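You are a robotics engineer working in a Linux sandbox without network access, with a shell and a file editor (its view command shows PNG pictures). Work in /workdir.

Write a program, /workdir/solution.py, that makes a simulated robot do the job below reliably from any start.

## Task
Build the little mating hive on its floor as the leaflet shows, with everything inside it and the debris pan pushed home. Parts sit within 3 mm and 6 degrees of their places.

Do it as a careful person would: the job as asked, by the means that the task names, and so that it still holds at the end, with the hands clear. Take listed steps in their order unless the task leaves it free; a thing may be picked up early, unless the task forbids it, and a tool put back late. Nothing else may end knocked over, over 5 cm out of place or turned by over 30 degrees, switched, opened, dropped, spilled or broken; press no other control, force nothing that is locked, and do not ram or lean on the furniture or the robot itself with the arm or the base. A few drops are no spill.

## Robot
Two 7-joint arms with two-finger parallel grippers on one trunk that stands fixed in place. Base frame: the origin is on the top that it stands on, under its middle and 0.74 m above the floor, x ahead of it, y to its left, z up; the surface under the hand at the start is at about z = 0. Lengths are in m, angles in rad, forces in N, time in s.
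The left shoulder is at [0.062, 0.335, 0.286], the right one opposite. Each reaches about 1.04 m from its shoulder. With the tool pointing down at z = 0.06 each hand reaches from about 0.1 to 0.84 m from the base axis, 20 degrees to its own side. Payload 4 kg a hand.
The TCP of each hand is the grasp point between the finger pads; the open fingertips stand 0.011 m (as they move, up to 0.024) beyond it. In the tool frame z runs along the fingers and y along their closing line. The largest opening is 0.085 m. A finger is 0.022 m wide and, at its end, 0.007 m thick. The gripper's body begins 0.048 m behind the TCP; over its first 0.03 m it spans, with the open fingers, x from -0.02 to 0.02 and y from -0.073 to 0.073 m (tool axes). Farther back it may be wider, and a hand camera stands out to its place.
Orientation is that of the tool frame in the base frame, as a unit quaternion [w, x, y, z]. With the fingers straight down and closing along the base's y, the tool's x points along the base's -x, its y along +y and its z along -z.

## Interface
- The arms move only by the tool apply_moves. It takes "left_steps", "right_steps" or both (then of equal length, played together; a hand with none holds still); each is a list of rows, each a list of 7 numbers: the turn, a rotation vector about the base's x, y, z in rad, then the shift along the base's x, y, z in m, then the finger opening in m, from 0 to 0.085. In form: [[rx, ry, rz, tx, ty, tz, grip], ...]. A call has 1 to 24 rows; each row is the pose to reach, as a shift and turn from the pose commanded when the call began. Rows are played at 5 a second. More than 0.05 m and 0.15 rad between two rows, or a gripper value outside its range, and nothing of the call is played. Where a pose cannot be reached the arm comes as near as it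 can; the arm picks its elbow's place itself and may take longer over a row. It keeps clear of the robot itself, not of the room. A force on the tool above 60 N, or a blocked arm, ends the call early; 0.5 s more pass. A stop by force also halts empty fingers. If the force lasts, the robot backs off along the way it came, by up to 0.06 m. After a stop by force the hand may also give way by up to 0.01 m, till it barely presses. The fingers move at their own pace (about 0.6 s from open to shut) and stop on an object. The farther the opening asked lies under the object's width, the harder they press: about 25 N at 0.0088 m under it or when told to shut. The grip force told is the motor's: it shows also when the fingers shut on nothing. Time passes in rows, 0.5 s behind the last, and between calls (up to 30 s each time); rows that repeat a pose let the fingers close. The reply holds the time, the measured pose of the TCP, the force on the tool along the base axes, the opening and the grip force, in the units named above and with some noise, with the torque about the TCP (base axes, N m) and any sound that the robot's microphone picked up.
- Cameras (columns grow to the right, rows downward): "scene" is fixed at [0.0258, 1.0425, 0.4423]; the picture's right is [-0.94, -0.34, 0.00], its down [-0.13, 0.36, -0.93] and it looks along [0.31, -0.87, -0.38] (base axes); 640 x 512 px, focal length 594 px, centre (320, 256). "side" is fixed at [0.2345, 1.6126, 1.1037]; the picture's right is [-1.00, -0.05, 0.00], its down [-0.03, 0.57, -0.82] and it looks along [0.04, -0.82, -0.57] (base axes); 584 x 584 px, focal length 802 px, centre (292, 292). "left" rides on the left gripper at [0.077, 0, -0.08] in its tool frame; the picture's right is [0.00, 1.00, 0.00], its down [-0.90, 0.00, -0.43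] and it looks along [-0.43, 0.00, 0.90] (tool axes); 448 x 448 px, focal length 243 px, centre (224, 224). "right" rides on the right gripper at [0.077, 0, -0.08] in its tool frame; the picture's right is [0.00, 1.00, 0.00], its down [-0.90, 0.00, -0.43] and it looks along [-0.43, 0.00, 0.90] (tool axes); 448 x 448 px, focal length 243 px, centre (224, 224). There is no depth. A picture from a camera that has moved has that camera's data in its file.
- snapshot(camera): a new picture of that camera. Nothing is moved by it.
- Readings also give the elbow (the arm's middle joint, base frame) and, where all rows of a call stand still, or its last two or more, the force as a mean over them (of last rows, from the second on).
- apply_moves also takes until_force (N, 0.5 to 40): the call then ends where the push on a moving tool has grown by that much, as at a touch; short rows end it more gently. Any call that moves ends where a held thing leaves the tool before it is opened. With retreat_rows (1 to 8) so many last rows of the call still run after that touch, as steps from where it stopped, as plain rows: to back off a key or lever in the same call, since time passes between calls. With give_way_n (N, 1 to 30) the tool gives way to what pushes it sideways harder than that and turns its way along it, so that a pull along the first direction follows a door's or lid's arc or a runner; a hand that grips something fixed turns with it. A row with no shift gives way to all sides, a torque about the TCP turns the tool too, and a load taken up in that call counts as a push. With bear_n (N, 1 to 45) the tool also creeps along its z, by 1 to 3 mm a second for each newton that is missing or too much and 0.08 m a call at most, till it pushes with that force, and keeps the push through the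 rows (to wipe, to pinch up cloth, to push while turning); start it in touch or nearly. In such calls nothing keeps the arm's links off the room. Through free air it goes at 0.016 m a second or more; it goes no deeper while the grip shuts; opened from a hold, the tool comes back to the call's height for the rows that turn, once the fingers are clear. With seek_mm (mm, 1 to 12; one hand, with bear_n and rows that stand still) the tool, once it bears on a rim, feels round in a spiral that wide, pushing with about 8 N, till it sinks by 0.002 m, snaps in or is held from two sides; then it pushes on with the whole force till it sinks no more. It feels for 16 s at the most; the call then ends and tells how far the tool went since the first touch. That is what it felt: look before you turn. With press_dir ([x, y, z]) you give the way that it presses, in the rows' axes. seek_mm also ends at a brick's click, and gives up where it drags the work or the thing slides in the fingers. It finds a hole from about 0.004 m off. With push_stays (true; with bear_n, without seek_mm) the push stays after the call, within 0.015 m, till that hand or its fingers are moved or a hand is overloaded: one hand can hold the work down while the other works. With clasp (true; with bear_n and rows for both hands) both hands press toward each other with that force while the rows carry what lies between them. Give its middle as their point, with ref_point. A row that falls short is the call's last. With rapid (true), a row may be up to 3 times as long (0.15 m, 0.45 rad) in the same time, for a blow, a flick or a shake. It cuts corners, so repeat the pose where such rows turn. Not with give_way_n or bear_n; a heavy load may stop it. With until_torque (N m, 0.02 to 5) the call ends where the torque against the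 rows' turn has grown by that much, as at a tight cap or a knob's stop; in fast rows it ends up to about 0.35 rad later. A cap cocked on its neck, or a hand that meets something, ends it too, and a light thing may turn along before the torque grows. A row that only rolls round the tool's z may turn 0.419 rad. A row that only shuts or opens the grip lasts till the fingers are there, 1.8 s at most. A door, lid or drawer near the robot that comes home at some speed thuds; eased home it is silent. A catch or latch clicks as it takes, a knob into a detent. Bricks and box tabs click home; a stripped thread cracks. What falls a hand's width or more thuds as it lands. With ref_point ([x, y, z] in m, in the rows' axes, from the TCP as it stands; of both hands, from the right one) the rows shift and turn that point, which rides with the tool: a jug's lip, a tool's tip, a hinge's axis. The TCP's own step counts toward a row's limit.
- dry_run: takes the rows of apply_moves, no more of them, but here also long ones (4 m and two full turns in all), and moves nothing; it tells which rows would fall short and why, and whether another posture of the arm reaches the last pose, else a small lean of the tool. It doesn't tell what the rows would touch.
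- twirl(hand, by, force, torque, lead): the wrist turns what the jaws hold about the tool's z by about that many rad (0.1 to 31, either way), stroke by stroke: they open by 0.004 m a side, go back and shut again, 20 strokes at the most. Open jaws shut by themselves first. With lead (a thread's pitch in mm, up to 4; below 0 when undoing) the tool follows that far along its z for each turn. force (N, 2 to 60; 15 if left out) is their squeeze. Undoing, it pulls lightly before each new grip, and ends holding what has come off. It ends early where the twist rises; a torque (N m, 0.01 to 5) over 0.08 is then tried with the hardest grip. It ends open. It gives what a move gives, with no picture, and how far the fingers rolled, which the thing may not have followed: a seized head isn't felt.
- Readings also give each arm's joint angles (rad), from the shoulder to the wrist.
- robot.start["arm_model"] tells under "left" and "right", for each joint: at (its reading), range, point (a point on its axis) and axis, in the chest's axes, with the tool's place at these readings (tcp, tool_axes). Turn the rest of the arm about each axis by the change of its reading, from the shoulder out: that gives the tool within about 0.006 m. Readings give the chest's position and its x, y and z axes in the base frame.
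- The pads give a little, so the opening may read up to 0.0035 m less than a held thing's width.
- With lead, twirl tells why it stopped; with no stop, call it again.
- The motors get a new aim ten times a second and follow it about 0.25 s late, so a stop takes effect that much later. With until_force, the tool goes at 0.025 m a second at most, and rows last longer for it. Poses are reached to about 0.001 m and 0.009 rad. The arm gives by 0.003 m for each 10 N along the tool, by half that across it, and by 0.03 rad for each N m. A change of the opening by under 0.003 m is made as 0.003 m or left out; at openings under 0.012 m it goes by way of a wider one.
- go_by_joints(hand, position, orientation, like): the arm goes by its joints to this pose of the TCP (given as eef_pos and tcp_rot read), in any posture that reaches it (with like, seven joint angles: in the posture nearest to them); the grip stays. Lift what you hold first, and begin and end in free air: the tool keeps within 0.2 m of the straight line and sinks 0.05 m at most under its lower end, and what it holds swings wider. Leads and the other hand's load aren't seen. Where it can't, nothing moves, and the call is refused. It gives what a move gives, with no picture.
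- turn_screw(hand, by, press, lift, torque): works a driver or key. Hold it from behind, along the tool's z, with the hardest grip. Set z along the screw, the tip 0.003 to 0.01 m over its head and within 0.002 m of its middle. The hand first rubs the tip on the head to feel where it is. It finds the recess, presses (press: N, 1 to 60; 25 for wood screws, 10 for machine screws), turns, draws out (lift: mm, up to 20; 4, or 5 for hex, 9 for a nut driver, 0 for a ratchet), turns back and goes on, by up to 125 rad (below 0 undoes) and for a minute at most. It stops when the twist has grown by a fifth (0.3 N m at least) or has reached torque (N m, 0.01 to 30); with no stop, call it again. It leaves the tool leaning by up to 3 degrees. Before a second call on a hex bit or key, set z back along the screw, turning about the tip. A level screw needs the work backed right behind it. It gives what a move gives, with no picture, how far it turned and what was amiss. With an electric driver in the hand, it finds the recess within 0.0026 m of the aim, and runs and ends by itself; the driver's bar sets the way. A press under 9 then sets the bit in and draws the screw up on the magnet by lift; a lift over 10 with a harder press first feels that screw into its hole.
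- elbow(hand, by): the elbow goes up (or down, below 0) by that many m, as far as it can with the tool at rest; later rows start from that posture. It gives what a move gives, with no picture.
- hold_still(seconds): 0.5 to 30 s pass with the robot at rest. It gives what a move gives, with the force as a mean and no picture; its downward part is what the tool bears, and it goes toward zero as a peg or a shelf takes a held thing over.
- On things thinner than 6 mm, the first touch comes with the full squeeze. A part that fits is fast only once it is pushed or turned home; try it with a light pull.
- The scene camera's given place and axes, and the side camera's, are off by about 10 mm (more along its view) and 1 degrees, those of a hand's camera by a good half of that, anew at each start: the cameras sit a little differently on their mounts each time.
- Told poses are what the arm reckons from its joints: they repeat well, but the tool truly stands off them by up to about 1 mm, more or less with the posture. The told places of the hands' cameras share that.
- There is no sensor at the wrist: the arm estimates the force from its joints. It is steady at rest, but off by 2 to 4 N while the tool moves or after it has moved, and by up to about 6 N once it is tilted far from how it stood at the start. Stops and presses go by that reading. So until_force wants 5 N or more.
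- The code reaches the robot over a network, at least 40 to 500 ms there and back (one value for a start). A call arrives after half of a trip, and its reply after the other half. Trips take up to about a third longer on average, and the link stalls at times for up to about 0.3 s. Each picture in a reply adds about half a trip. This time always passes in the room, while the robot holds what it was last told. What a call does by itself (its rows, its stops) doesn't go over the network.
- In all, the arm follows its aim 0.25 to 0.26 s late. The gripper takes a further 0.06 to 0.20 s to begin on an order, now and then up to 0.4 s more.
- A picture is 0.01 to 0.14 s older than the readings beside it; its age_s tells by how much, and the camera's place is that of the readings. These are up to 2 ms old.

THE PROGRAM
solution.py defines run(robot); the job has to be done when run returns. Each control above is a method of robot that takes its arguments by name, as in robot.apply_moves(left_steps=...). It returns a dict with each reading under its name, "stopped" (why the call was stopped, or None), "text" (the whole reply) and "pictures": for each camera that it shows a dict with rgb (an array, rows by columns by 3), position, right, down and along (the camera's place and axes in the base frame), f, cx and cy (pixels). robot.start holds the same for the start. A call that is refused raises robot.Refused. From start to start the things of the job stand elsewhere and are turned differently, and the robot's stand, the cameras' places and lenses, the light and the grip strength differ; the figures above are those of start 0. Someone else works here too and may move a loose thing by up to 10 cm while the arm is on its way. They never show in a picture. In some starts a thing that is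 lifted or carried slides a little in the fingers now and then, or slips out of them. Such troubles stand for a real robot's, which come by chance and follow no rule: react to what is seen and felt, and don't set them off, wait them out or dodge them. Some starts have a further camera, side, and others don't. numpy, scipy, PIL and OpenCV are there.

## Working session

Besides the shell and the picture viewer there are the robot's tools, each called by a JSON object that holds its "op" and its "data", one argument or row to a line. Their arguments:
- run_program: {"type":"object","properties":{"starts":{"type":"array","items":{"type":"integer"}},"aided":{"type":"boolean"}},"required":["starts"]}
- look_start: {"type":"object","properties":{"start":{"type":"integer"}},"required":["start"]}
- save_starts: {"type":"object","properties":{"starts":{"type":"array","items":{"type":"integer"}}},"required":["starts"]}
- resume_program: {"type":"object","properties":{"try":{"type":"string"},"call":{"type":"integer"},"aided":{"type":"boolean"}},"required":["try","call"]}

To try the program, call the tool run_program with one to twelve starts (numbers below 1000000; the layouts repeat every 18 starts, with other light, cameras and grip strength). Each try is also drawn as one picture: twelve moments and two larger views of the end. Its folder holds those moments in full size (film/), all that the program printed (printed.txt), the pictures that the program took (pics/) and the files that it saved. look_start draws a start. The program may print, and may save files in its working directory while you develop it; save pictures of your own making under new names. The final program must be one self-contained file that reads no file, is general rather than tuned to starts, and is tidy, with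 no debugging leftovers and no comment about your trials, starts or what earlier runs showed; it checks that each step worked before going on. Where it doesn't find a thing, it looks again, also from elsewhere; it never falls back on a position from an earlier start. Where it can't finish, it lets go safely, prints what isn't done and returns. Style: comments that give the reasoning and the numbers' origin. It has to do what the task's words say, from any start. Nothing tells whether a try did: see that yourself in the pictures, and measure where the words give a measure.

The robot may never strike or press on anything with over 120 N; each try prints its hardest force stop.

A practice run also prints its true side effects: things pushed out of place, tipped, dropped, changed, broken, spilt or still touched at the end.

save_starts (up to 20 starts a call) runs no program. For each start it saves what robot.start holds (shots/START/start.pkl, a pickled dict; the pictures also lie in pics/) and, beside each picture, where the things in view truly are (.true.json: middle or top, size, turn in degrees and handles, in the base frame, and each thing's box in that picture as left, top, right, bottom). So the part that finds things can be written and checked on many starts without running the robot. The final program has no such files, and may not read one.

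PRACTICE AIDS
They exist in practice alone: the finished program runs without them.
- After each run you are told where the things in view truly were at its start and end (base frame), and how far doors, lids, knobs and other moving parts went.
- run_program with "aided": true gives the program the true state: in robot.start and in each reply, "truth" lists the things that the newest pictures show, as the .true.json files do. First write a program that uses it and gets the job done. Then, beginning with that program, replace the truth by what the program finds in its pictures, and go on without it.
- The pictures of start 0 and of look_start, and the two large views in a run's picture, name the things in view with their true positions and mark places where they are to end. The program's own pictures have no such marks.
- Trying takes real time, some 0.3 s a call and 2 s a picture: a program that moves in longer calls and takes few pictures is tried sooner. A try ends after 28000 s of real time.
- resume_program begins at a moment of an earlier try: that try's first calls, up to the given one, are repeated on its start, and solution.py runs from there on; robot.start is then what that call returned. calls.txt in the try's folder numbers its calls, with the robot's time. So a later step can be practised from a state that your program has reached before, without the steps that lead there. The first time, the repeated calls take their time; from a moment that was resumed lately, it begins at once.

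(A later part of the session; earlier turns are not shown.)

```bash
cd /workdir; python3 -c "
import json,glob,pickle
for s in range(18):
    d=pickle.load(open(f'shots/{s}/start.pkl','rb'))
    print('---',s,d['left_eef_pos'],d['right_eef_pos'],d['chest position'],list(d['pictures']), d['pictures']['scene']['position'], d['pictures']['left']['f'])
    seen={}
    for f in glob.glob(f'shots/{s}/pics/*.true.json'):
        for t in json.load(open(f))['things']:
            seen[(t['name'],tuple(t['centre']))]=t
    for k in sorted(seen):
        t=seen[k]; print('   %-18s'%t['name'],t['centre'],t['size'],t['yaw'],t['tilt'], {a:b for a,b in t.items() if a not in ('name','centre','size','yaw','tilt','foot_top_z','box')} or '')
"
```

```text
--- 0 [0.3683, 0.0772, 0.3272] [0.4516, -0.3032, 0.3169] [-0.0, -0.0002, 0.2861] ['scene', 'right', 'left', 'side'] [0.0258 1.0425 0.4423] 242.6
   bee candy          [0.148, -0.403, 0.017] [0.032, 0.072, 0.034] 115.0 0 
   crown board        [0.516, 0.369, 0.011] [0.214, 0.134, 0.022] -78.0 0 
   debris pan         [0.434, -0.05, 0.014] [0.139, 0.137, 0.028] -172.0 0 
   end wall           [0.252, 0.258, 0.058] [0.097, 0.008, 0.1] -73.0 0 
   entrance block     [0.387, 0.61, 0.012] [0.012, 0.05, 0.024] -5.0 0 
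   entrance wall      [0.209, 0.245, 0.058] [0.097, 0.008, 0.1] -73.0 0 
   feeder             [0.419, -0.348, 0.04] [0.045, 0.09, 0.08] -87.0 0 
   hive floor         [0.215, 0.003, 0.067] [0.247, 0.134, 0.134] -96.0 0 
   hive roof          [0.454, -0.533, 0.029] [0.229, 0.149, 0.057] -177.0 0 
   notched side wall  [0.294, 0.271, 0.058] [0.177, 0.008, 0.1] -73.0 0 
   notched side wall  [0.336, 0.284, 0.058] [0.177, 0.008, 0.1] -73.0 0 
   queen cell         [0.207, 0.49, 0.022] [0.022, 0.022, 0.043] -45.0 0 
   queen excluder     [0.264, -0.322, 0.057] [0.006, 0.124, 0.098] -95.0 0 
   wax frame          [0.268, -0.276, 0.051] [0.018, 0.124, 0.085] -95.0 0 
   wax frame          [0.272, -0.23, 0.051] [0.018, 0.124, 0.085] -95.0 0 
   wax frame          [0.276, -0.184, 0.051] [0.018, 0.124, 0.085] -95.0 0 
--- 1 [0.4008, 0.2243, 0.3098] [0.3718, -0.0564, 0.333] [-0.0, 0.0, 0.2858] ['scene', 'right', 'left', 'side'] [-0.8631  2.1344  0.5962] 242.6
   bee candy          [0.026, -0.139, 0.017] [0.032, 0.072, 0.034] 146.0 0 
   crown board        [0.417, 0.634, 0.011] [0.214, 0.134, 0.022] 85.0 0 
   debris pan         [0.448, 0.322, 0.014] [0.139, 0.137, 0.028] -95.0 0 
   end wall           [0.22, 0.391, 0.058] [0.097, 0.008, 0.1] -94.0 0 
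   entrance block     [0.205, 0.581, 0.012] [0.012, 0.05, 0.024] -60.0 0 
   entrance wall      [0.176, 0.394, 0.058] [0.097, 0.008, 0.1] -94.0 0 
   feeder             [0.404, -0.157, 0.04] [0.045, 0.09, 0.08] -4.0 0 
   hive floor         [0.243, 0.09, 0.067] [0.247, 0.134, 0.134] 87.0 0 
   hive roof          [0.53, -0.422, 0.029] [0.229, 0.149, 0.057] -108.0 0 
   notched side wall  [0.264, 0.388, 0.058] [0.177, 0.008, 0.1] -94.0 0 
   notched side wall  [0.308, 0.385, 0.058] [0.177, 0.008, 0.1] -94.0 0 
   queen cell         [0.395, 0.429, 0.022] [0.022, 0.022, 0.043] 115.0 0 
   queen excluder     [0.226, -0.24, 0.057] [0.006, 0.124, 0.098] -97.0 0 
   wax frame          [0.231, -0.194, 0.051] [0.018, 0.124, 0.085] -97.0 0 
   wax frame          [0.237, -0.148, 0.051] [0.018, 0.124, 0.085] -97.0 0 
   wax frame          [0.243, -0.103, 0.051] [0.018, 0.124, 0.085] -97.0 0 
--- 2 [0.4204, 0.1871, 0.3345] [0.4915, -0.2327, 0.2901] [-0.0001, 0.0, 0.2858] ['scene', 'right', 'left', 'side'] [-0.1073 -0.013   1.2551] 242.6
   bee candy          [0.261, -0.407, 0.017] [0.032, 0.072, 0.034] 70.0 0 
   crown board        [0.372, 0.547, 0.011] [0.214, 0.134, 0.022] -42.0 0 
   debris pan         [0.433, 0.214, 0.014] [0.139, 0.137, 0.028] -5.0 0 
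   end wall           [0.218, 0.279, 0.058] [0.097, 0.008, 0.1] -94.0 0 
   entrance block     [0.051, 0.443, 0.012] [0.012, 0.05, 0.024] -59.0 0 
   entrance wall      [0.174, 0.282, 0.058] [0.097, 0.008, 0.1] -94.0 0 
   feeder             [0.195, -0.509, 0.04] [0.045, 0.09, 0.08] -108.0 0 
   hive floor         [0.217, 0.03, 0.067] [0.247, 0.134, 0.134] 172.0 0 
   hive roof          [0.472, -0.459, 0.029] [0.229, 0.149, 0.057] 96.0 0 
   notched side wall  [0.262, 0.276, 0.058] [0.177, 0.008, 0.1] -94.0 0 
   notched side wall  [0.305, 0.272, 0.058] [0.177, 0.008, 0.1] -94.0 0 
   queen cell         [0.435, 0.392, 0.022] [0.022, 0.022, 0.043] 7.0 0 
   queen excluder     [0.271, -0.261, 0.057] [0.006, 0.124, 0.098] -78.0 0 
   wax frame          [0.241, -0.126, 0.051] [0.018, 0.124, 0.085] -78.0 0 
   wax frame          [0.251, -0.171, 0.051] [0.018, 0.124, 0.085] -78.0 0 
   wax frame          [0.261, -0.216, 0.051] [0.018, 0.124, 0.085] -78.0 0 
--- 3 [0.4522, 0.081, 0.3611] [0.4613, -0.2878, 0.2633] [0.0, -0.0001, 0.2859] ['scene', 'right', 'left', 'side'] [-0.5728 -0.2521  0.3388] 242.6
   bee candy          [0.608, 0.046, 0.017] [0.032, 0.072, 0.034] 87.0 0 
   crown board        [0.163, 0.082, 0.011] [0.214, 0.134, 0.022] 108.0 0 
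   debris pan         [0.401, 0.112, 0.014] [0.139, 0.137, 0.028] -85.0 0 
   end wall           [0.175, -0.18, 0.058] [0.097, 0.008, 0.1] -12.0 0 
   entrance block     [0.03, -0.239, 0.012] [0.012, 0.05, 0.024] -179.0 0 
   entrance wall      [0.166, -0.223, 0.058] [0.097, 0.008, 0.1] -12.0 0 
   feeder             [0.717, 0.069, 0.04] [0.045, 0.09, 0.08] 80.0 0 
   hive floor         [0.487, -0.157, 0.067] [0.247, 0.134, 0.134] -99.0 0 
   hive roof          [0.912, -0.014, 0.029] [0.229, 0.149, 0.057] -88.0 0 
   notched side wall  [0.184, -0.137, 0.058] [0.177, 0.008, 0.1] -12.0 0 
   notched side wall  [0.192, -0.094, 0.058] [0.177, 0.008, 0.1] -12.0 0 
   queen cell         [-0.122, -0.056, 0.022] [0.022, 0.022, 0.043] 43.0 0 
   queen excluder     [0.79, -0.174, 0.057] [0.006, 0.124, 0.098] -6.0 0 
   wax frame          [0.653, -0.159, 0.051] [0.018, 0.124, 0.085] -6.0 0 
   wax frame          [0.699, -0.164, 0.051] [0.018, 0.124, 0.085] -6.0 0 
   wax frame          [0.745, -0.169, 0.051] [0.018, 0.124, 0.085] -6.0 0 
--- 4 [0.4838, 0.3433, 0.301] [0.3615, -0.1036, 0.3511] [0.0, -0.0002, 0.2858] ['scene', 'right', 'left', 'side'] [1.9611 0.7489 0.8577] 242.6
   bee candy          [-0.049, 0.165, 0.017] [0.032, 0.072, 0.034] 115.0 0 
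   crown board        [0.903, -0.041, 0.011] [0.214, 0.134, 0.022] 88.0 0 
   debris pan         [0.614, -0.123, 0.014] [0.139, 0.137, 0.028] 120.0 0 
   end wall           [0.733, 0.223, 0.058] [0.097, 0.008, 0.1] 179.0 0 
   entrance block     [0.933, 0.242, 0.012] [0.012, 0.05, 0.024] 38.0 0 
   entrance wall      [0.734, 0.267, 0.058] [0.097, 0.008, 0.1] 179.0 0 
   feeder             [0.348, -0.08, 0.04] [0.045, 0.09, 0.08] -159.0 0 
   hive floor         [0.475, 0.086, 0.067] [0.247, 0.134, 0.134] -13.0 0 
   hive roof          [0.013, -0.189, 0.029] [0.229, 0.149, 0.057] 2.0 0 
   notched side wall  [0.732, 0.135, 0.058] [0.177, 0.008, 0.1] 179.0 0 
   notched side wall  [0.732, 0.179, 0.058] [0.177, 0.008, 0.1] 179.0 0 
   queen cell         [0.514, 0.323, 0.022] [0.022, 0.022, 0.043] 69.0 0 
   queen excluder     [0.1, 0.168, 0.057] [0.006, 0.124, 0.098] 175.0 0 
   wax frame          [0.145, 0.164, 0.051] [0.018, 0.124, 0.085] 175.0 0 
   wax frame          [0.191, 0.16, 0.051] [0.018, 0.124, 0.085] 175.0 0 
   wax frame          [0.237, 0.156, 0.051] [0.018, 0.124, 0.085] 175.0 0 
--- 5 [0.37, -0.0684, 0.3706] [0.3516, -0.5198, 0.3654] [0.0002, 0.0001, 0.2858] ['scene', 'right', 'left', 'side'] [-1.2826  1.4301  1.0209] 242.6
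   bee candy          [0.07, -0.205, 0.017] [0.032, 0.072, 0.034] 161.0 0 
   crown board        [0.532, 0.288, 0.011] [0.214, 0.134, 0.022] -143.0 0 
   debris pan         [0.486, -0.08, 0.014] [0.139, 0.137, 0.028] -86.0 0 
   end wall           [0.181, 0.154, 0.058] [0.097, 0.008, 0.1] -101.0 0 
   entrance block     [0.22, 0.525, 0.012] [0.012, 0.05, 0.024] 2.0 0 
   entrance wall      [0.137, 0.162, 0.058] [0.097, 0.008, 0.1] -101.0 0 
   feeder             [0.434, -0.397, 0.04] [0.045, 0.09, 0.08] 77.0 0 
   hive floor         [0.225, -0.116, 0.067] [0.247, 0.134, 0.134] 96.0 0 
   hive roof          [0.447, -0.657, 0.029] [0.229, 0.149, 0.057] -2.0 0 
   notched side wall  [0.224, 0.146, 0.058] [0.177, 0.008, 0.1] -101.0 0 
   notched side wall  [0.267, 0.138, 0.058] [0.177, 0.008, 0.1] -101.0 0 
   queen cell         [0.187, 0.387, 0.022] [0.022, 0.022, 0.043] 73.0 0 
   queen excluder     [0.232, -0.419, 0.057] [0.006, 0.124, 0.098] -90.0 0 
   wax frame          [0.232, -0.373, 0.051] [0.018, 0.124, 0.085] -90.0 0 
   wax frame          [0.232, -0.327, 0.051] [0.018, 0.124, 0.085] -90.0 0 
   wax frame          [0.232, -0.281, 0.051] [0.018, 0.124, 0.085] -90.0 0 
--- 6 [0.4786, 0.6127, 0.2729] [0.3728, 0.0521, 0.3166] [0.0001, -0.0001, 0.2857] ['scene', 'right', 'left', 'side'] [-0.5246  0.905   0.5756] 242.6
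   bee candy          [0.328, -0.125, 0.017] [0.032, 0.072, 0.034] 13.0 0 
   crown board        [0.345, 0.712, 0.011] [0.214, 0.134, 0.022] 87.0 0 
   debris pan         [0.454, 0.246, 0.014] [0.139, 0.137, 0.028] -19.0 0 
   end wall           [0.249, 0.449, 0.058] [0.097, 0.008, 0.1] -86.0 0 
   entrance block     [0.088, 0.724, 0.012] [0.012, 0.05, 0.024] 46.0 0 
   entrance wall      [0.205, 0.446, 0.058] [0.097, 0.008, 0.1] -86.0 0 
   feeder             [0.065, -0.205, 0.04] [0.045, 0.09, 0.08] 83.0 0 
   hive floor         [0.126, 0.176, 0.067] [0.247, 0.134, 0.134] 171.0 0 
   hive roof          [0.437, -0.274, 0.029] [0.229, 0.149, 0.057] 177.0 0 
   notched side wall  [0.293, 0.452, 0.058] [0.177, 0.008, 0.1] -86.0 0 
   notched side wall  [0.337, 0.455, 0.058] [0.177, 0.008, 0.1] -86.0 0 
   queen cell         [0.521, 0.475, 0.022] [0.022, 0.022, 0.043] -80.0 0 
   queen excluder     [0.158, -0.123, 0.057] [0.006, 0.124, 0.098] -91.0 0 
   wax frame          [0.159, -0.077, 0.051] [0.018, 0.124, 0.085] -91.0 0 
   wax frame          [0.159, -0.031, 0.051] [0.018, 0.124, 0.085] -91.0 0 
   wax frame          [0.16, 0.015, 0.051] [0.018, 0.124, 0.085] -91.0 0 
--- 7 [0.4015, 0.225, 0.3315] [0.4278, -0.1692, 0.3307] [0.0001, 0.0001, 0.2857] ['scene', 'right', 'left', 'side'] [1.1577 0.7481 0.572 ] 242.6
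   bee candy          [-0.138, 0.194, 0.017] [0.032, 0.072, 0.034] -42.0 0 
   crown board        [0.889, -0.003, 0.011] [0.214, 0.134, 0.022] 105.0 0 
   debris pan         [0.432, -0.15, 0.014] [0.139, 0.137, 0.028] 178.0 0 
   end wall           [0.661, 0.206, 0.058] [0.097, 0.008, 0.1] -179.0 0 
   entrance block     [1.006, 0.016, 0.012] [0.012, 0.05, 0.024] 5.0 0 
   entrance wall      [0.66, 0.25, 0.058] [0.097, 0.008, 0.1] -179.0 0 
   feeder             [0.376, 0.327, 0.04] [0.045, 0.09, 0.08] -48.0 0 
   hive floor         [0.44, 0.098, 0.067] [0.247, 0.134, 0.134] -89.0 0 
   hive roof          [0.209, -0.12, 0.029] [0.229, 0.149, 0.057] -11.0 0 
   notched side wall  [0.662, 0.162, 0.058] [0.177, 0.008, 0.1] -179.0 0 
   notched side wall  [0.663, 0.118, 0.058] [0.177, 0.008, 0.1] -179.0 0 
   queen cell         [0.979, 0.148, 0.022] [0.022, 0.022, 0.043] 149.0 0 
   queen excluder     [0.195, 0.107, 0.057] [0.006, 0.124, 0.098] 177.0 0 
   wax frame          [0.241, 0.104, 0.051] [0.018, 0.124, 0.085] 177.0 0 
   wax frame          [0.287, 0.102, 0.051] [0.018, 0.124, 0.085] 177.0 0 
   wax frame          [0.333, 0.099, 0.051] [0.018, 0.124, 0.085] 177.0 0 
--- 8 [0.5389, -0.071, 0.2838] [0.4988, -0.3345, 0.2832] [-0.0001, -0.0, 0.2857] ['scene', 'right', 'left', 'side'] [0.6722 0.5759 0.5739] 242.6
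   bee candy          [0.116, -0.662, 0.017] [0.032, 0.072, 0.034] -138.0 0 
   crown board        [0.464, 0.088, 0.011] [0.214, 0.134, 0.022] 99.0 0 
   debris pan         [0.487, -0.3, 0.014] [0.139, 0.137, 0.028] -90.0 0 
   end wall           [0.144, -0.021, 0.058] [0.097, 0.008, 0.1] -98.0 0 
   entrance block     [0.296, 0.207, 0.012] [0.012, 0.05, 0.024] 86.0 0 
   entrance wall      [0.1, -0.015, 0.058] [0.097, 0.008, 0.1] -98.0 0 
   feeder             [0.447, -0.553, 0.04] [0.045, 0.09, 0.08] -27.0 0 
   hive floor         [0.26, -0.338, 0.067] [0.247, 0.134, 0.134] -158.0 0 
   hive roof          [0.303, -0.809, 0.029] [0.229, 0.149, 0.057] -76.0 0 
   notched side wall  [0.187, -0.028, 0.058] [0.177, 0.008, 0.1] -98.0 0 
   notched side wall  [0.231, -0.034, 0.058] [0.177, 0.008, 0.1] -98.0 0 
   queen cell         [0.292, -0.117, 0.022] [0.022, 0.022, 0.043] 110.0 0 
   queen excluder     [0.321, -0.632, 0.057] [0.006, 0.124, 0.098] -83.0 0 
   wax frame          [0.305, -0.495, 0.051] [0.018, 0.124, 0.085] -83.0 0 
   wax frame          [0.31, -0.54, 0.051] [0.018, 0.124, 0.085] -83.0 0 
   wax frame          [0.315, -0.586, 0.051] [0.018, 0.124, 0.085] -83.0 0 
--- 9 [0.4369, 0.1431, 0.3511] [0.4825, -0.2494, 0.2782] [-0.0001, -0.0, 0.2857] ['scene', 'right', 'left', 'side'] [-1.0218  1.8304  1.0578] 242.6
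   bee candy          [0.377, -0.335, 0.017] [0.032, 0.072, 0.034] -109.0 0 
   crown board        [0.386, 0.548, 0.011] [0.214, 0.134, 0.022] 142.0 0 
   debris pan         [0.403, -0.046, 0.014] [0.139, 0.137, 0.028] -164.0 0 
   end wall           [0.193, 0.292, 0.058] [0.097, 0.008, 0.1] -92.0 0 
   entrance block     [0.062, 0.43, 0.012] [0.012, 0.05, 0.024] 21.0 0 
   entrance wall      [0.149, 0.294, 0.058] [0.097, 0.008, 0.1] -92.0 0 
   feeder             [0.433, -0.246, 0.04] [0.045, 0.09, 0.08] -73.0 0 
   hive floor         [0.213, 0.01, 0.067] [0.247, 0.134, 0.134] 96.0 0 
   hive roof          [0.476, -0.514, 0.029] [0.229, 0.149, 0.057] 137.0 0 
   notched side wall  [0.237, 0.291, 0.058] [0.177, 0.008, 0.1] -92.0 0 
   notched side wall  [0.281, 0.289, 0.058] [0.177, 0.008, 0.1] -92.0 0 
   queen cell         [0.508, 0.377, 0.022] [0.022, 0.022, 0.043] 67.0 0 
   queen excluder     [0.234, -0.33, 0.057] [0.006, 0.124, 0.098] -92.0 0 
   wax frame          [0.236, -0.284, 0.051] [0.018, 0.124, 0.085] -92.0 0 
   wax frame          [0.238, -0.238, 0.051] [0.018, 0.124, 0.085] -92.0 0 
   wax frame          [0.239, -0.192, 0.051] [0.018, 0.124, 0.085] -92.0 0 
--- 10 [0.3681, 0.0773, 0.3319] [0.3802, -0.2593, 0.3672] [0.0002, 0.0, 0.2856] ['scene', 'right', 'left', 'side'] [-0.8028  1.9486  1.013 ] 242.6
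   bee candy          [0.067, -0.564, 0.017] [0.032, 0.072, 0.034] -166.0 0 
   crown board        [0.322, 0.558, 0.011] [0.214, 0.134, 0.022] -8.0 0 
   debris pan         [0.487, 0.04, 0.014] [0.139, 0.137, 0.028] 3.0 0 
   end wall           [0.233, 0.282, 0.058] [0.097, 0.008, 0.1] -91.0 0 
   entrance block     [0.402, 0.349, 0.012] [0.012, 0.05, 0.024] -89.0 0 
   entrance wall      [0.189, 0.283, 0.058] [0.097, 0.008, 0.1] -91.0 0 
   feeder             [0.382, -0.182, 0.04] [0.045, 0.09, 0.08] 114.0 0 
   hive floor         [0.236, 0.016, 0.067] [0.247, 0.134, 0.134] -141.0 0 
   hive roof          [0.469, -0.485, 0.029] [0.229, 0.149, 0.057] 65.0 0 
   notched side wall  [0.277, 0.282, 0.058] [0.177, 0.008, 0.1] -91.0 0 
   notched side wall  [0.321, 0.281, 0.058] [0.177, 0.008, 0.1] -91.0 0 
   queen cell         [0.034, 0.425, 0.022] [0.022, 0.022, 0.043] 92.0 0 
   queen excluder     [0.201, -0.353, 0.057] [0.006, 0.124, 0.098] -85.0 0 
   wax frame          [0.189, -0.215, 0.051] [0.018, 0.124, 0.085] -85.0 0 
   wax frame          [0.193, -0.261, 0.051] [0.018, 0.124, 0.085] -85.0 0 
   wax frame          [0.197, -0.307, 0.051] [0.018, 0.124, 0.085] -85.0 0 
--- 11 [0.3641, 0.2801, 0.3551] [0.4545, -0.0729, 0.3448] [0.0001, 0.0001, 0.2858] ['scene', 'right', 'left', 'side'] [1.6561 1.0562 0.5487] 242.6
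   bee candy          [-0.002, -0.112, 0.017] [0.032, 0.072, 0.034] -152.0 0 
   crown board        [0.99, -0.007, 0.011] [0.214, 0.134, 0.022] 134.0 0 
   debris pan         [0.673, -0.066, 0.014] [0.139, 0.137, 0.028] 168.0 0 
   end wall           [0.724, 0.194, 0.058] [0.097, 0.008, 0.1] 155.0 0 
   entrance block     [1.048, 0.286, 0.012] [0.012, 0.05, 0.024] 61.0 0 
   entrance wall      [0.743, 0.234, 0.058] [0.097, 0.008, 0.1] 155.0 0 
   feeder             [0.048, 0.182, 0.04] [0.045, 0.09, 0.08] 38.0 0 
   hive floor         [0.445, 0.285, 0.067] [0.247, 0.134, 0.134] 99.0 0 
   hive roof          [0.202, -0.038, 0.029] [0.229, 0.149, 0.057] 98.0 0 
   notched side wall  [0.687, 0.115, 0.058] [0.177, 0.008, 0.1] 155.0 0 
   notched side wall  [0.706, 0.154, 0.058] [0.177, 0.008, 0.1] 155.0 0 
   queen cell         [0.975, 0.323, 0.022] [0.022, 0.022, 0.043] -171.0 0 
   queen excluder     [0.177, 0.182, 0.057] [0.006, 0.124, 0.098] -174.0 0 
   wax frame          [0.222, 0.188, 0.051] [0.018, 0.124, 0.085] -174.0 0 
   wax frame          [0.268, 0.193, 0.051] [0.018, 0.124, 0.085] -174.0 0 
   wax frame          [0.314, 0.198, 0.051] [0.018, 0.124, 0.085] -174.0 0 
--- 12 [0.1669, 0.6623, 0.3317] [0.3757, 0.0165, 0.3315] [0.0001, -0.0001, 0.2857] ['scene', 'right', 'left', 'side'] [-0.4528  1.462   0.7984] 242.6
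   bee candy          [0.241, -0.301, 0.017] [0.032, 0.072, 0.034] -179.0 0 
   crown board        [0.435, 0.761, 0.011] [0.214, 0.134, 0.022] 82.0 0 
   debris pan         [0.328, 0.443, 0.014] [0.139, 0.137, 0.028] 160.0 0 
   end wall           [0.088, 0.51, 0.058] [0.097, 0.008, 0.1] -88.0 0 
   entrance block     [0.274, 0.787, 0.012] [0.012, 0.05, 0.024] 84.0 0 
   entrance wall      [0.044, 0.509, 0.058] [0.097, 0.008, 0.1] -88.0 0 
   feeder             [-0.003, -0.205, 0.04] [0.045, 0.09, 0.08] 67.0 0 
   hive floor         [0.119, 0.183, 0.067] [0.247, 0.134, 0.134] 173.0 0 
   hive roof          [0.471, -0.093, 0.029] [0.229, 0.149, 0.057] 87.0 0 
   notched side wall  [0.132, 0.512, 0.058] [0.177, 0.008, 0.1] -88.0 0 
   notched side wall  [0.176, 0.514, 0.058] [0.177, 0.008, 0.1] -88.0 0 
   queen cell         [0.232, 0.596, 0.022] [0.022, 0.022, 0.043] 59.0 0 
   queen excluder     [0.15, -0.104, 0.057] [0.006, 0.124, 0.098] -120.0 0 
   wax frame          [0.173, -0.064, 0.051] [0.018, 0.124, 0.085] -120.0 0 
   wax frame          [0.196, -0.024, 0.051] [0.018, 0.124, 0.085] -120.0 0 
   wax frame          [0.218, 0.016, 0.051] [0.018, 0.124, 0.085] -120.0 0 
--- 13 [0.4597, -0.0081, 0.3703] [0.4438, -0.6077, 0.2935] [0.0001, -0.0, 0.2859] ['scene', 'right', 'left', 'side'] [0.6144 1.059  0.7355] 242.6
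   bee candy          [0.183, -0.744, 0.017] [0.032, 0.072, 0.034] 134.0 0 
   crown board        [0.256, 0.287, 0.011] [0.214, 0.134, 0.022] -94.0 0 
   debris pan         [0.412, -0.239, 0.014] [0.139, 0.137, 0.028] -88.0 0 
   end wall           [0.157, 0.022, 0.058] [0.097, 0.008, 0.1] -85.0 0 
   entrance block     [0.131, 0.236, 0.012] [0.012, 0.05, 0.024] -29.0 0 
   entrance wall      [0.113, 0.018, 0.058] [0.097, 0.008, 0.1] -85.0 0 
   feeder             [-0.002, -0.522, 0.04] [0.045, 0.09, 0.08] -152.0 0 
   hive floor         [0.206, -0.236, 0.067] [0.247, 0.134, 0.134] 90.0 0 
   hive roof          [0.457, -0.718, 0.029] [0.229, 0.149, 0.057] 49.0 0 
   notched side wall  [0.2, 0.026, 0.058] [0.177, 0.008, 0.1] -85.0 0 
   notched side wall  [0.244, 0.03, 0.058] [0.177, 0.008, 0.1] -85.0 0 
   queen cell         [0.392, -0.094, 0.022] [0.022, 0.022, 0.043] -116.0 0 
   queen excluder     [0.252, -0.537, 0.057] [0.006, 0.124, 0.098] -92.0 0 
   wax frame          [0.254, -0.491, 0.051] [0.018, 0.124, 0.085] -92.0 0 
   wax frame          [0.256, -0.445, 0.051] [0.018, 0.124, 0.085] -92.0 0 
   wax frame          [0.258, -0.399, 0.051] [0.018, 0.124, 0.085] -92.0 0 
--- 14 [0.5387, -0.0712, 0.2881] [0.4174, -0.4668, 0.3426] [0.0, -0.0, 0.2858] ['scene', 'right', 'left', 'side'] [-0.3529  1.5232  0.943 ] 242.6
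   bee candy          [0.369, -0.707, 0.017] [0.032, 0.072, 0.034] -61.0 0 
   crown board        [0.44, 0.441, 0.011] [0.214, 0.134, 0.022] 87.0 0 
   debris pan         [0.455, 0.115, 0.014] [0.139, 0.137, 0.028] -82.0 0 
   end wall           [0.185, 0.169, 0.058] [0.097, 0.008, 0.1] -102.0 0 
   entrance block     [0.157, 0.47, 0.012] [0.012, 0.05, 0.024] 170.0 0 
   entrance wall      [0.142, 0.178, 0.058] [0.097, 0.008, 0.1] -102.0 0 
   feeder             [0.16, -0.356, 0.04] [0.045, 0.09, 0.08] 14.0 0 
   hive floor         [0.425, -0.134, 0.067] [0.247, 0.134, 0.134] -111.0 0 
   hive roof          [0.117, -0.619, 0.029] [0.229, 0.149, 0.057] -6.0 0 
   notched side wall  [0.228, 0.16, 0.058] [0.177, 0.008, 0.1] -102.0 0 
   notched side wall  [0.272, 0.15, 0.058] [0.177, 0.008, 0.1] -102.0 0 
   queen cell         [0.278, 0.365, 0.022] [0.022, 0.022, 0.043] -92.0 0 
   queen excluder     [0.333, -0.483, 0.057] [0.006, 0.124, 0.098] -97.0 0 
   wax frame          [0.339, -0.438, 0.051] [0.018, 0.124, 0.085] -97.0 0 
   wax frame          [0.344, -0.392, 0.051] [0.018, 0.124, 0.085] -97.0 0 
   wax frame          [0.35, -0.346, 0.051] [0.018, 0.124, 0.085] -97.0 0 
--- 15 [0.4438, 0.1195, 0.3224] [0.382, -0.2557, 0.3474] [-0.0002, -0.0001, 0.2857] ['scene', 'right', 'left', 'side'] [-0.3409  1.6229  0.9169] 242.6
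   bee candy          [0.212, -0.459, 0.017] [0.032, 0.072, 0.034] -4.0 0 
   crown board        [0.251, 0.558, 0.011] [0.214, 0.134, 0.022] -177.0 0 
   debris pan         [0.372, -0.019, 0.014] [0.139, 0.137, 0.028] -93.0 0 
   end wall           [0.205, 0.32, 0.058] [0.097, 0.008, 0.1] -94.0 0 
   entrance block     [-0.059, 0.434, 0.012] [0.012, 0.05, 0.024] -51.0 0 
   entrance wall      [0.161, 0.323, 0.058] [0.097, 0.008, 0.1] -94.0 0 
   feeder             [-0.008, -0.472, 0.04] [0.045, 0.09, 0.08] -75.0 0 
   hive floor         [0.177, -0.004, 0.067] [0.247, 0.134, 0.134] -73.0 0 
   hive roof          [0.362, -0.467, 0.029] [0.229, 0.149, 0.057] 90.0 0 
   notched side wall  [0.249, 0.317, 0.058] [0.177, 0.008, 0.1] -94.0 0 
   notched side wall  [0.292, 0.313, 0.058] [0.177, 0.008, 0.1] -94.0 0 
   queen cell         [0.467, 0.324, 0.022] [0.022, 0.022, 0.043] -80.0 0 
   queen excluder     [0.187, -0.342, 0.057] [0.006, 0.124, 0.098] -90.0 0 
   wax frame          [0.186, -0.296, 0.051] [0.018, 0.124, 0.085] -90.0 0 
   wax frame          [0.186, -0.25, 0.051] [0.018, 0.124, 0.085] -90.0 0 
   wax frame          [0.186, -0.204, 0.051] [0.018, 0.124, 0.085] -90.0 0 
--- 16 [0.4589, 0.0322, 0.3706] [0.4304, -0.3335, 0.3101] [-0.0001, -0.0001, 0.2858] ['scene', 'right', 'left', 'side'] [-1.1386 -1.0639  0.653 ] 242.6
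   bee candy          [0.821, -0.32, 0.017] [0.032, 0.072, 0.034] 101.0 0 
   crown board        [0.211, 0.053, 0.011] [0.214, 0.134, 0.022] 10.0 0 
   debris pan         [0.461, 0.022, 0.014] [0.139, 0.137, 0.028] -114.0 0 
   end wall           [0.113, -0.176, 0.058] [0.097, 0.008, 0.1] 0.0 0 
   entrance block     [-0.214, -0.247, 0.012] [0.012, 0.05, 0.024] -82.0 0 
   entrance wall      [0.113, -0.22, 0.058] [0.097, 0.008, 0.1] 0.0 0 
   feeder             [0.706, 0.012, 0.04] [0.045, 0.09, 0.08] -60.0 0 
   hive floor         [0.37, -0.214, 0.067] [0.247, 0.134, 0.134] 15.0 0 
   hive roof          [0.935, -0.026, 0.029] [0.229, 0.149, 0.057] -79.0 0 
   notched side wall  [0.113, -0.132, 0.058] [0.177, 0.008, 0.1] 0.0 0 
   notched side wall  [0.113, -0.088, 0.058] [0.177, 0.008, 0.1] 0.0 0 
   queen cell         [-0.082, -0.117, 0.022] [0.022, 0.022, 0.043] -71.0 0 
   queen excluder     [0.762, -0.191, 0.057] [0.006, 0.124, 0.098] -12.0 0 
   wax frame          [0.627, -0.163, 0.051] [0.018, 0.124, 0.085] -12.0 0 
   wax frame          [0.672, -0.173, 0.051] [0.018, 0.124, 0.085] -12.0 0 
   wax frame          [0.717, -0.182, 0.051] [0.018, 0.124, 0.085] -12.0 0 
--- 17 [0.4432, 0.1226, 0.2819] [0.4636, -0.2831, 0.2969] [-0.0001, -0.0001, 0.2858] ['scene', 'right', 'left', 'side'] [0.681  0.9099 0.4679] 242.6
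   bee candy          [0.217, -0.549, 0.017] [0.032, 0.072, 0.034] -34.0 0 
   crown board        [0.491, 0.392, 0.011] [0.214, 0.134, 0.022] 91.0 0 
   debris pan         [0.491, 0.179, 0.014] [0.139, 0.137, 0.028] 172.0 0 
   end wall           [0.232, 0.292, 0.058] [0.097, 0.008, 0.1] -89.0 0 
   entrance block     [0.186, 0.52, 0.012] [0.012, 0.05, 0.024] 24.0 0 
   entrance wall      [0.188, 0.291, 0.058] [0.097, 0.008, 0.1] -89.0 0 
   feeder             [0.113, -0.487, 0.04] [0.045, 0.09, 0.08] -133.0 0 
   hive floor         [0.253, 0.039, 0.067] [0.247, 0.134, 0.134] 72.0 0 
   hive roof          [0.468, -0.509, 0.029] [0.229, 0.149, 0.057] -106.0 0 
   notched side wall  [0.276, 0.292, 0.058] [0.177, 0.008, 0.1] -89.0 0 
   notched side wall  [0.32, 0.293, 0.058] [0.177, 0.008, 0.1] -89.0 0 
   queen cell         [0.333, 0.519, 0.022] [0.022, 0.022, 0.043] -154.0 0 
   queen excluder     [0.296, -0.307, 0.057] [0.006, 0.124, 0.098] -89.0 0 
   wax frame          [0.294, -0.169, 0.051] [0.018, 0.124, 0.085] -89.0 0 
   wax frame          [0.295, -0.215, 0.051] [0.018, 0.124, 0.085] -89.0 0 
   wax frame          [0.296, -0.261, 0.051] [0.018, 0.124, 0.085] -89.0 0 
```

```bash
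cd /workdir; python3 -c "
from PIL import Image
import os
for part in range(2):
    W=Image.new('RGB',(584*3,584*3))
    for i in range(9):
        s=part*9+i
        W.paste(Image.open(f'shots/{s}/pics/000_side.png'),(584*(i%3),584*(i//3)))
    W.save(f'/tmp/sides{part}.png')
"
```

```text
(no output)
```

View /tmp/sides0.png

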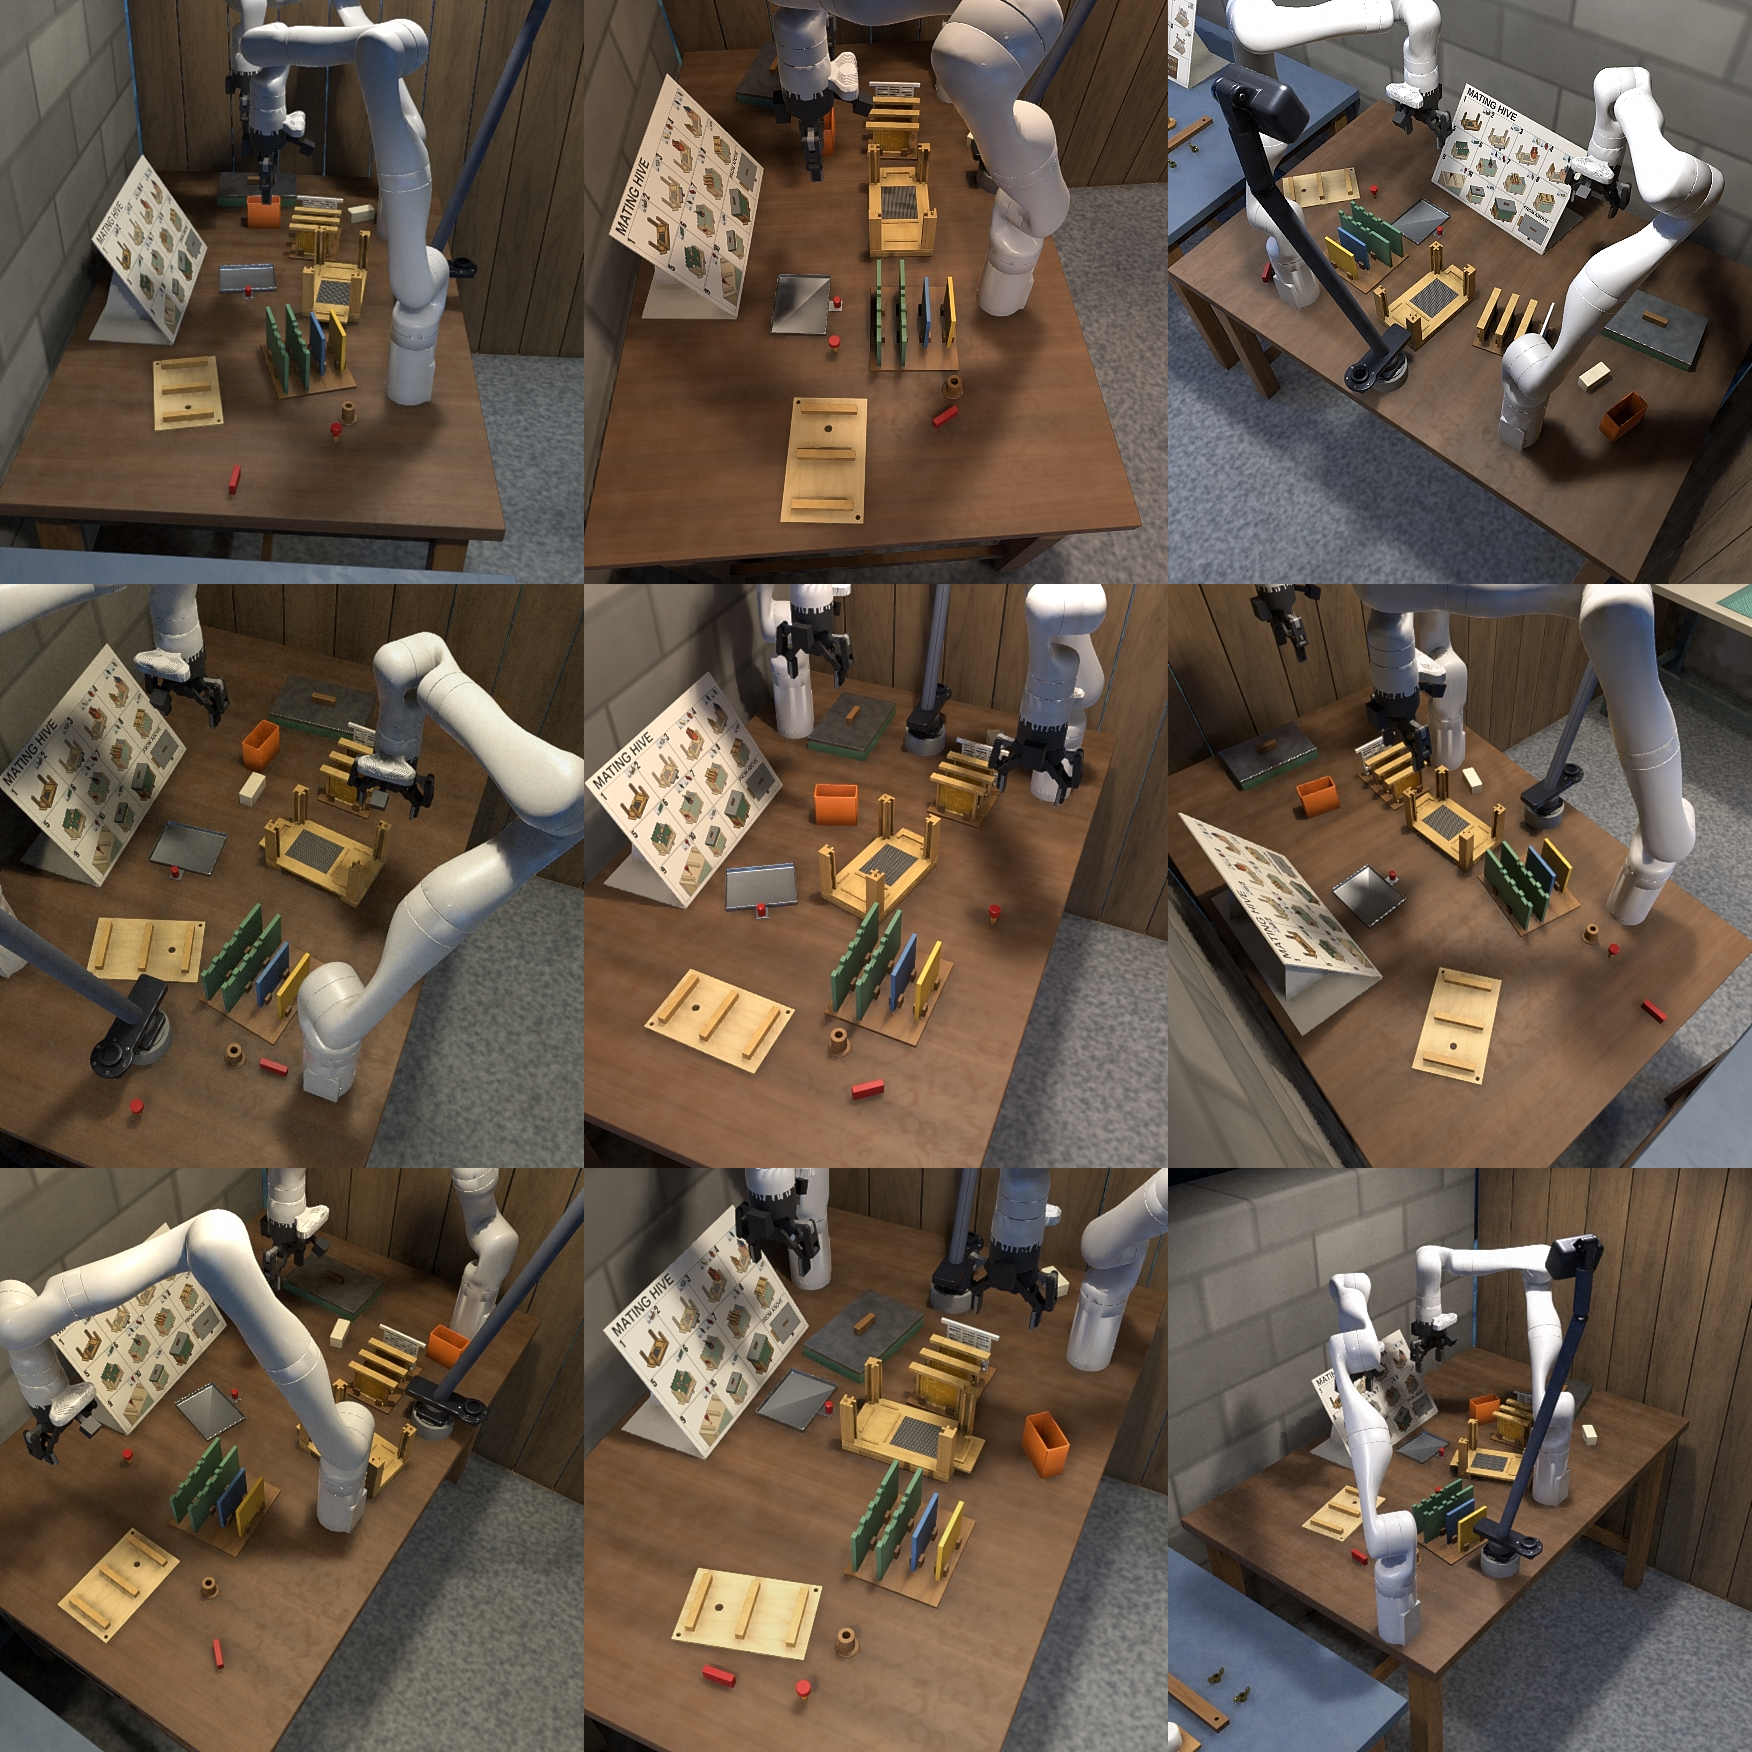

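View /tmp/sides1.png

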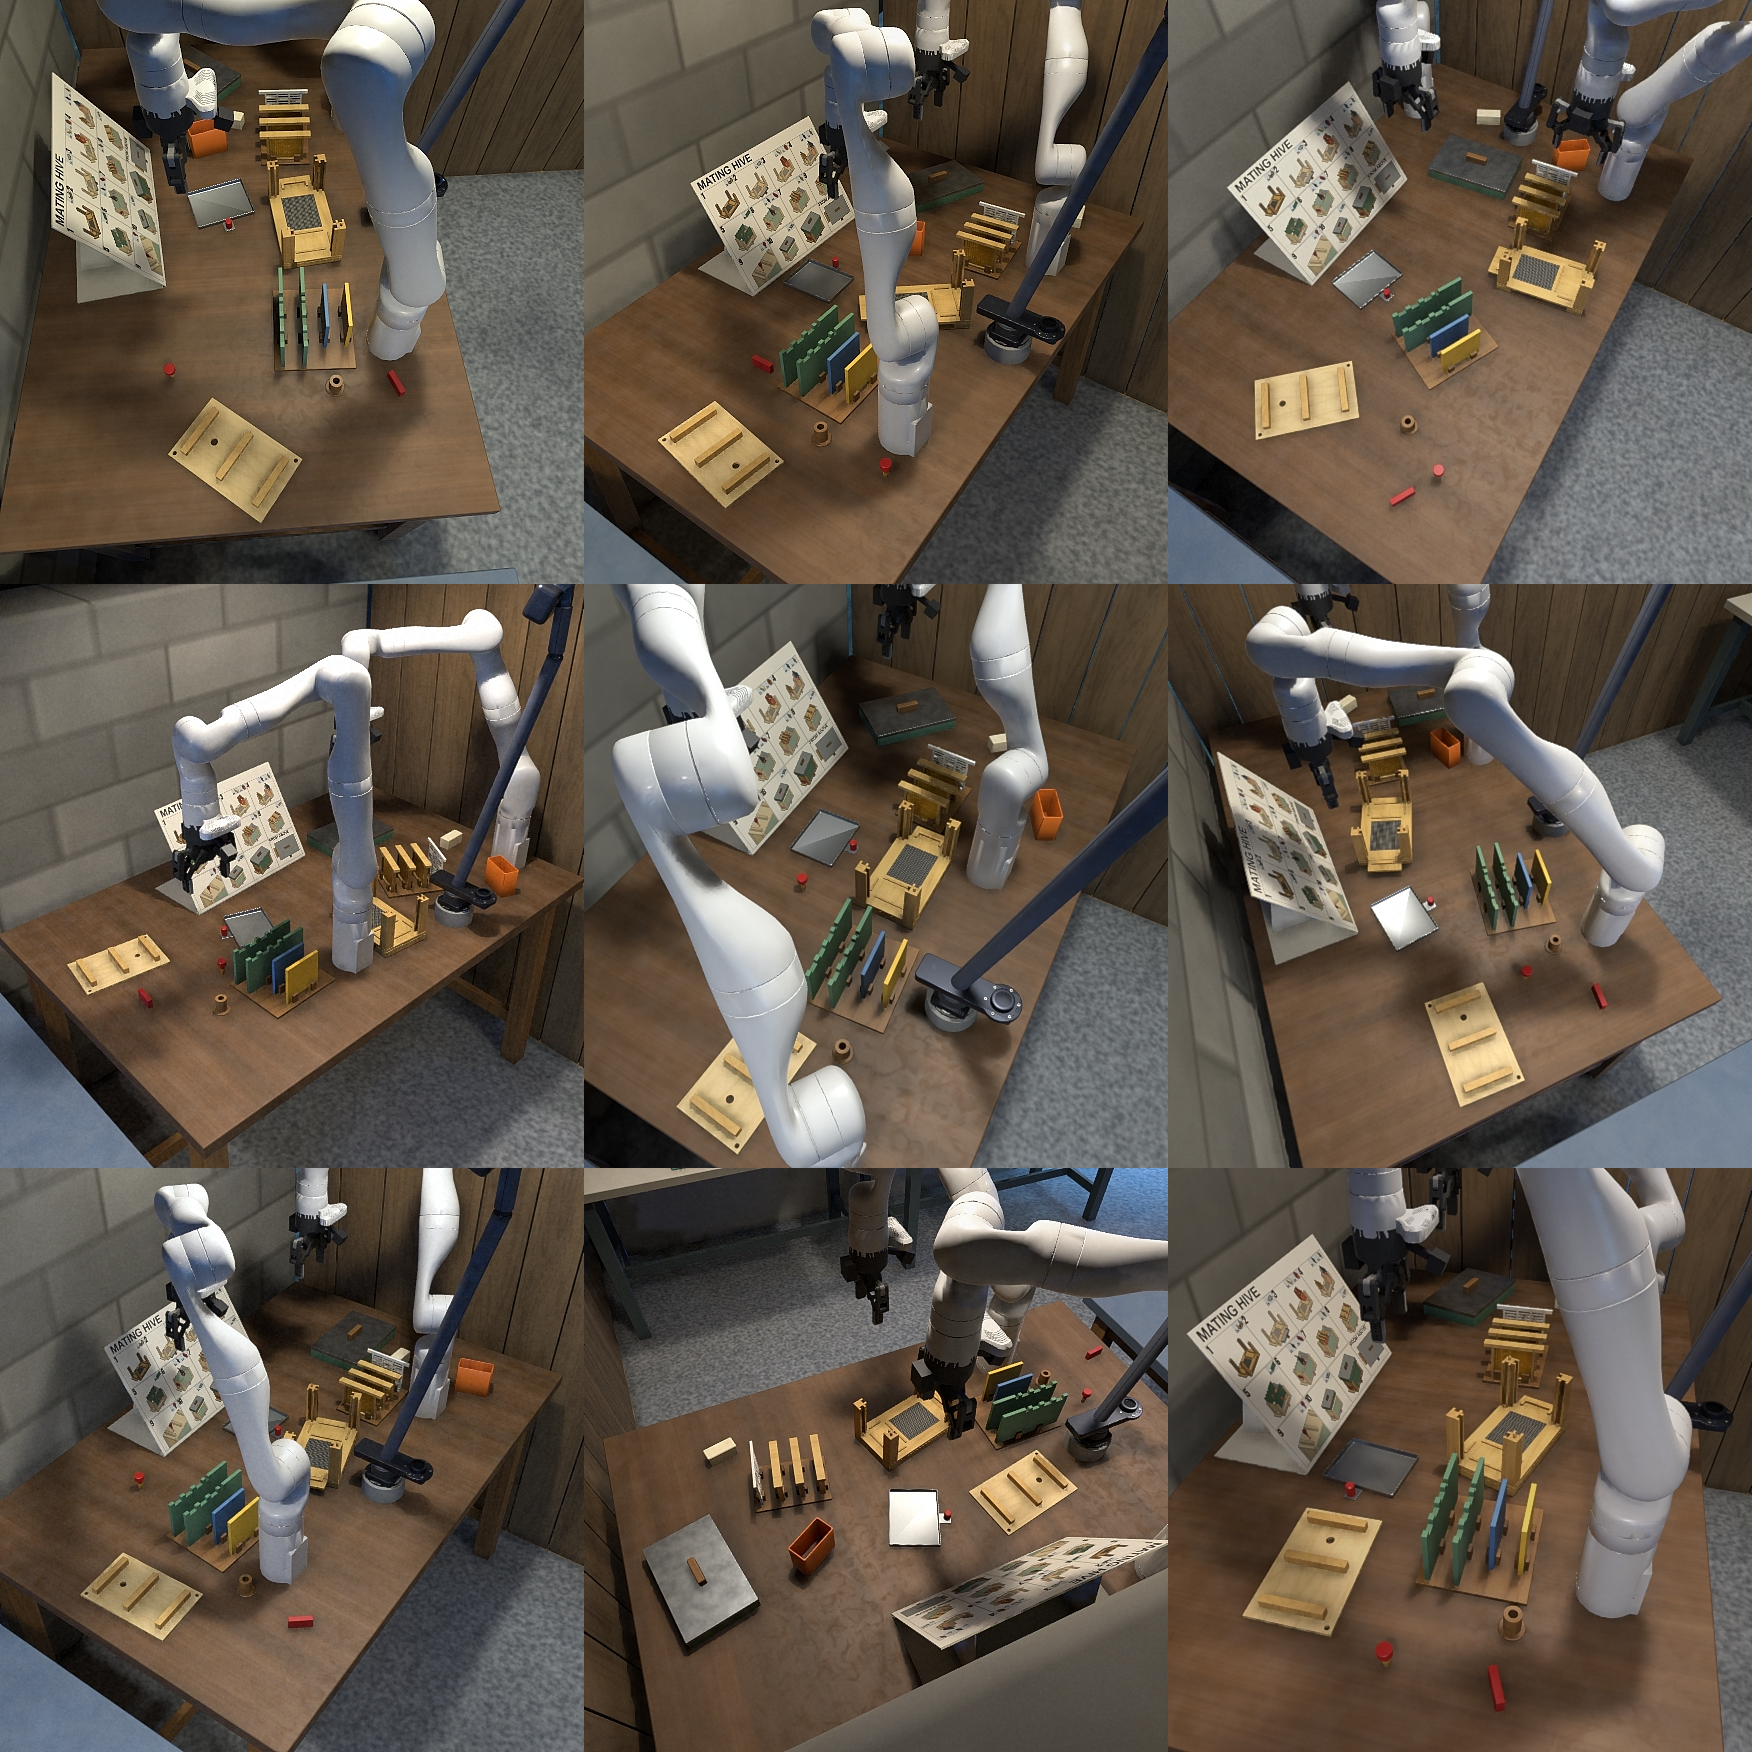

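```bash
cd /workdir; python3 -c "
from PIL import Image
a=Image.open('shots/0/pics/000_left.png').resize((896,896),Image.LANCZOS)
b=Image.open('shots/0/pics/000_scene.png').resize((1120,896),Image.LANCZOS)
W=Image.new('RGB',(2016,896)); W.paste(a,(0,0)); W.paste(b,(896,0)); W.save('/tmp/a.png')
"
```

```text
(no output)
```

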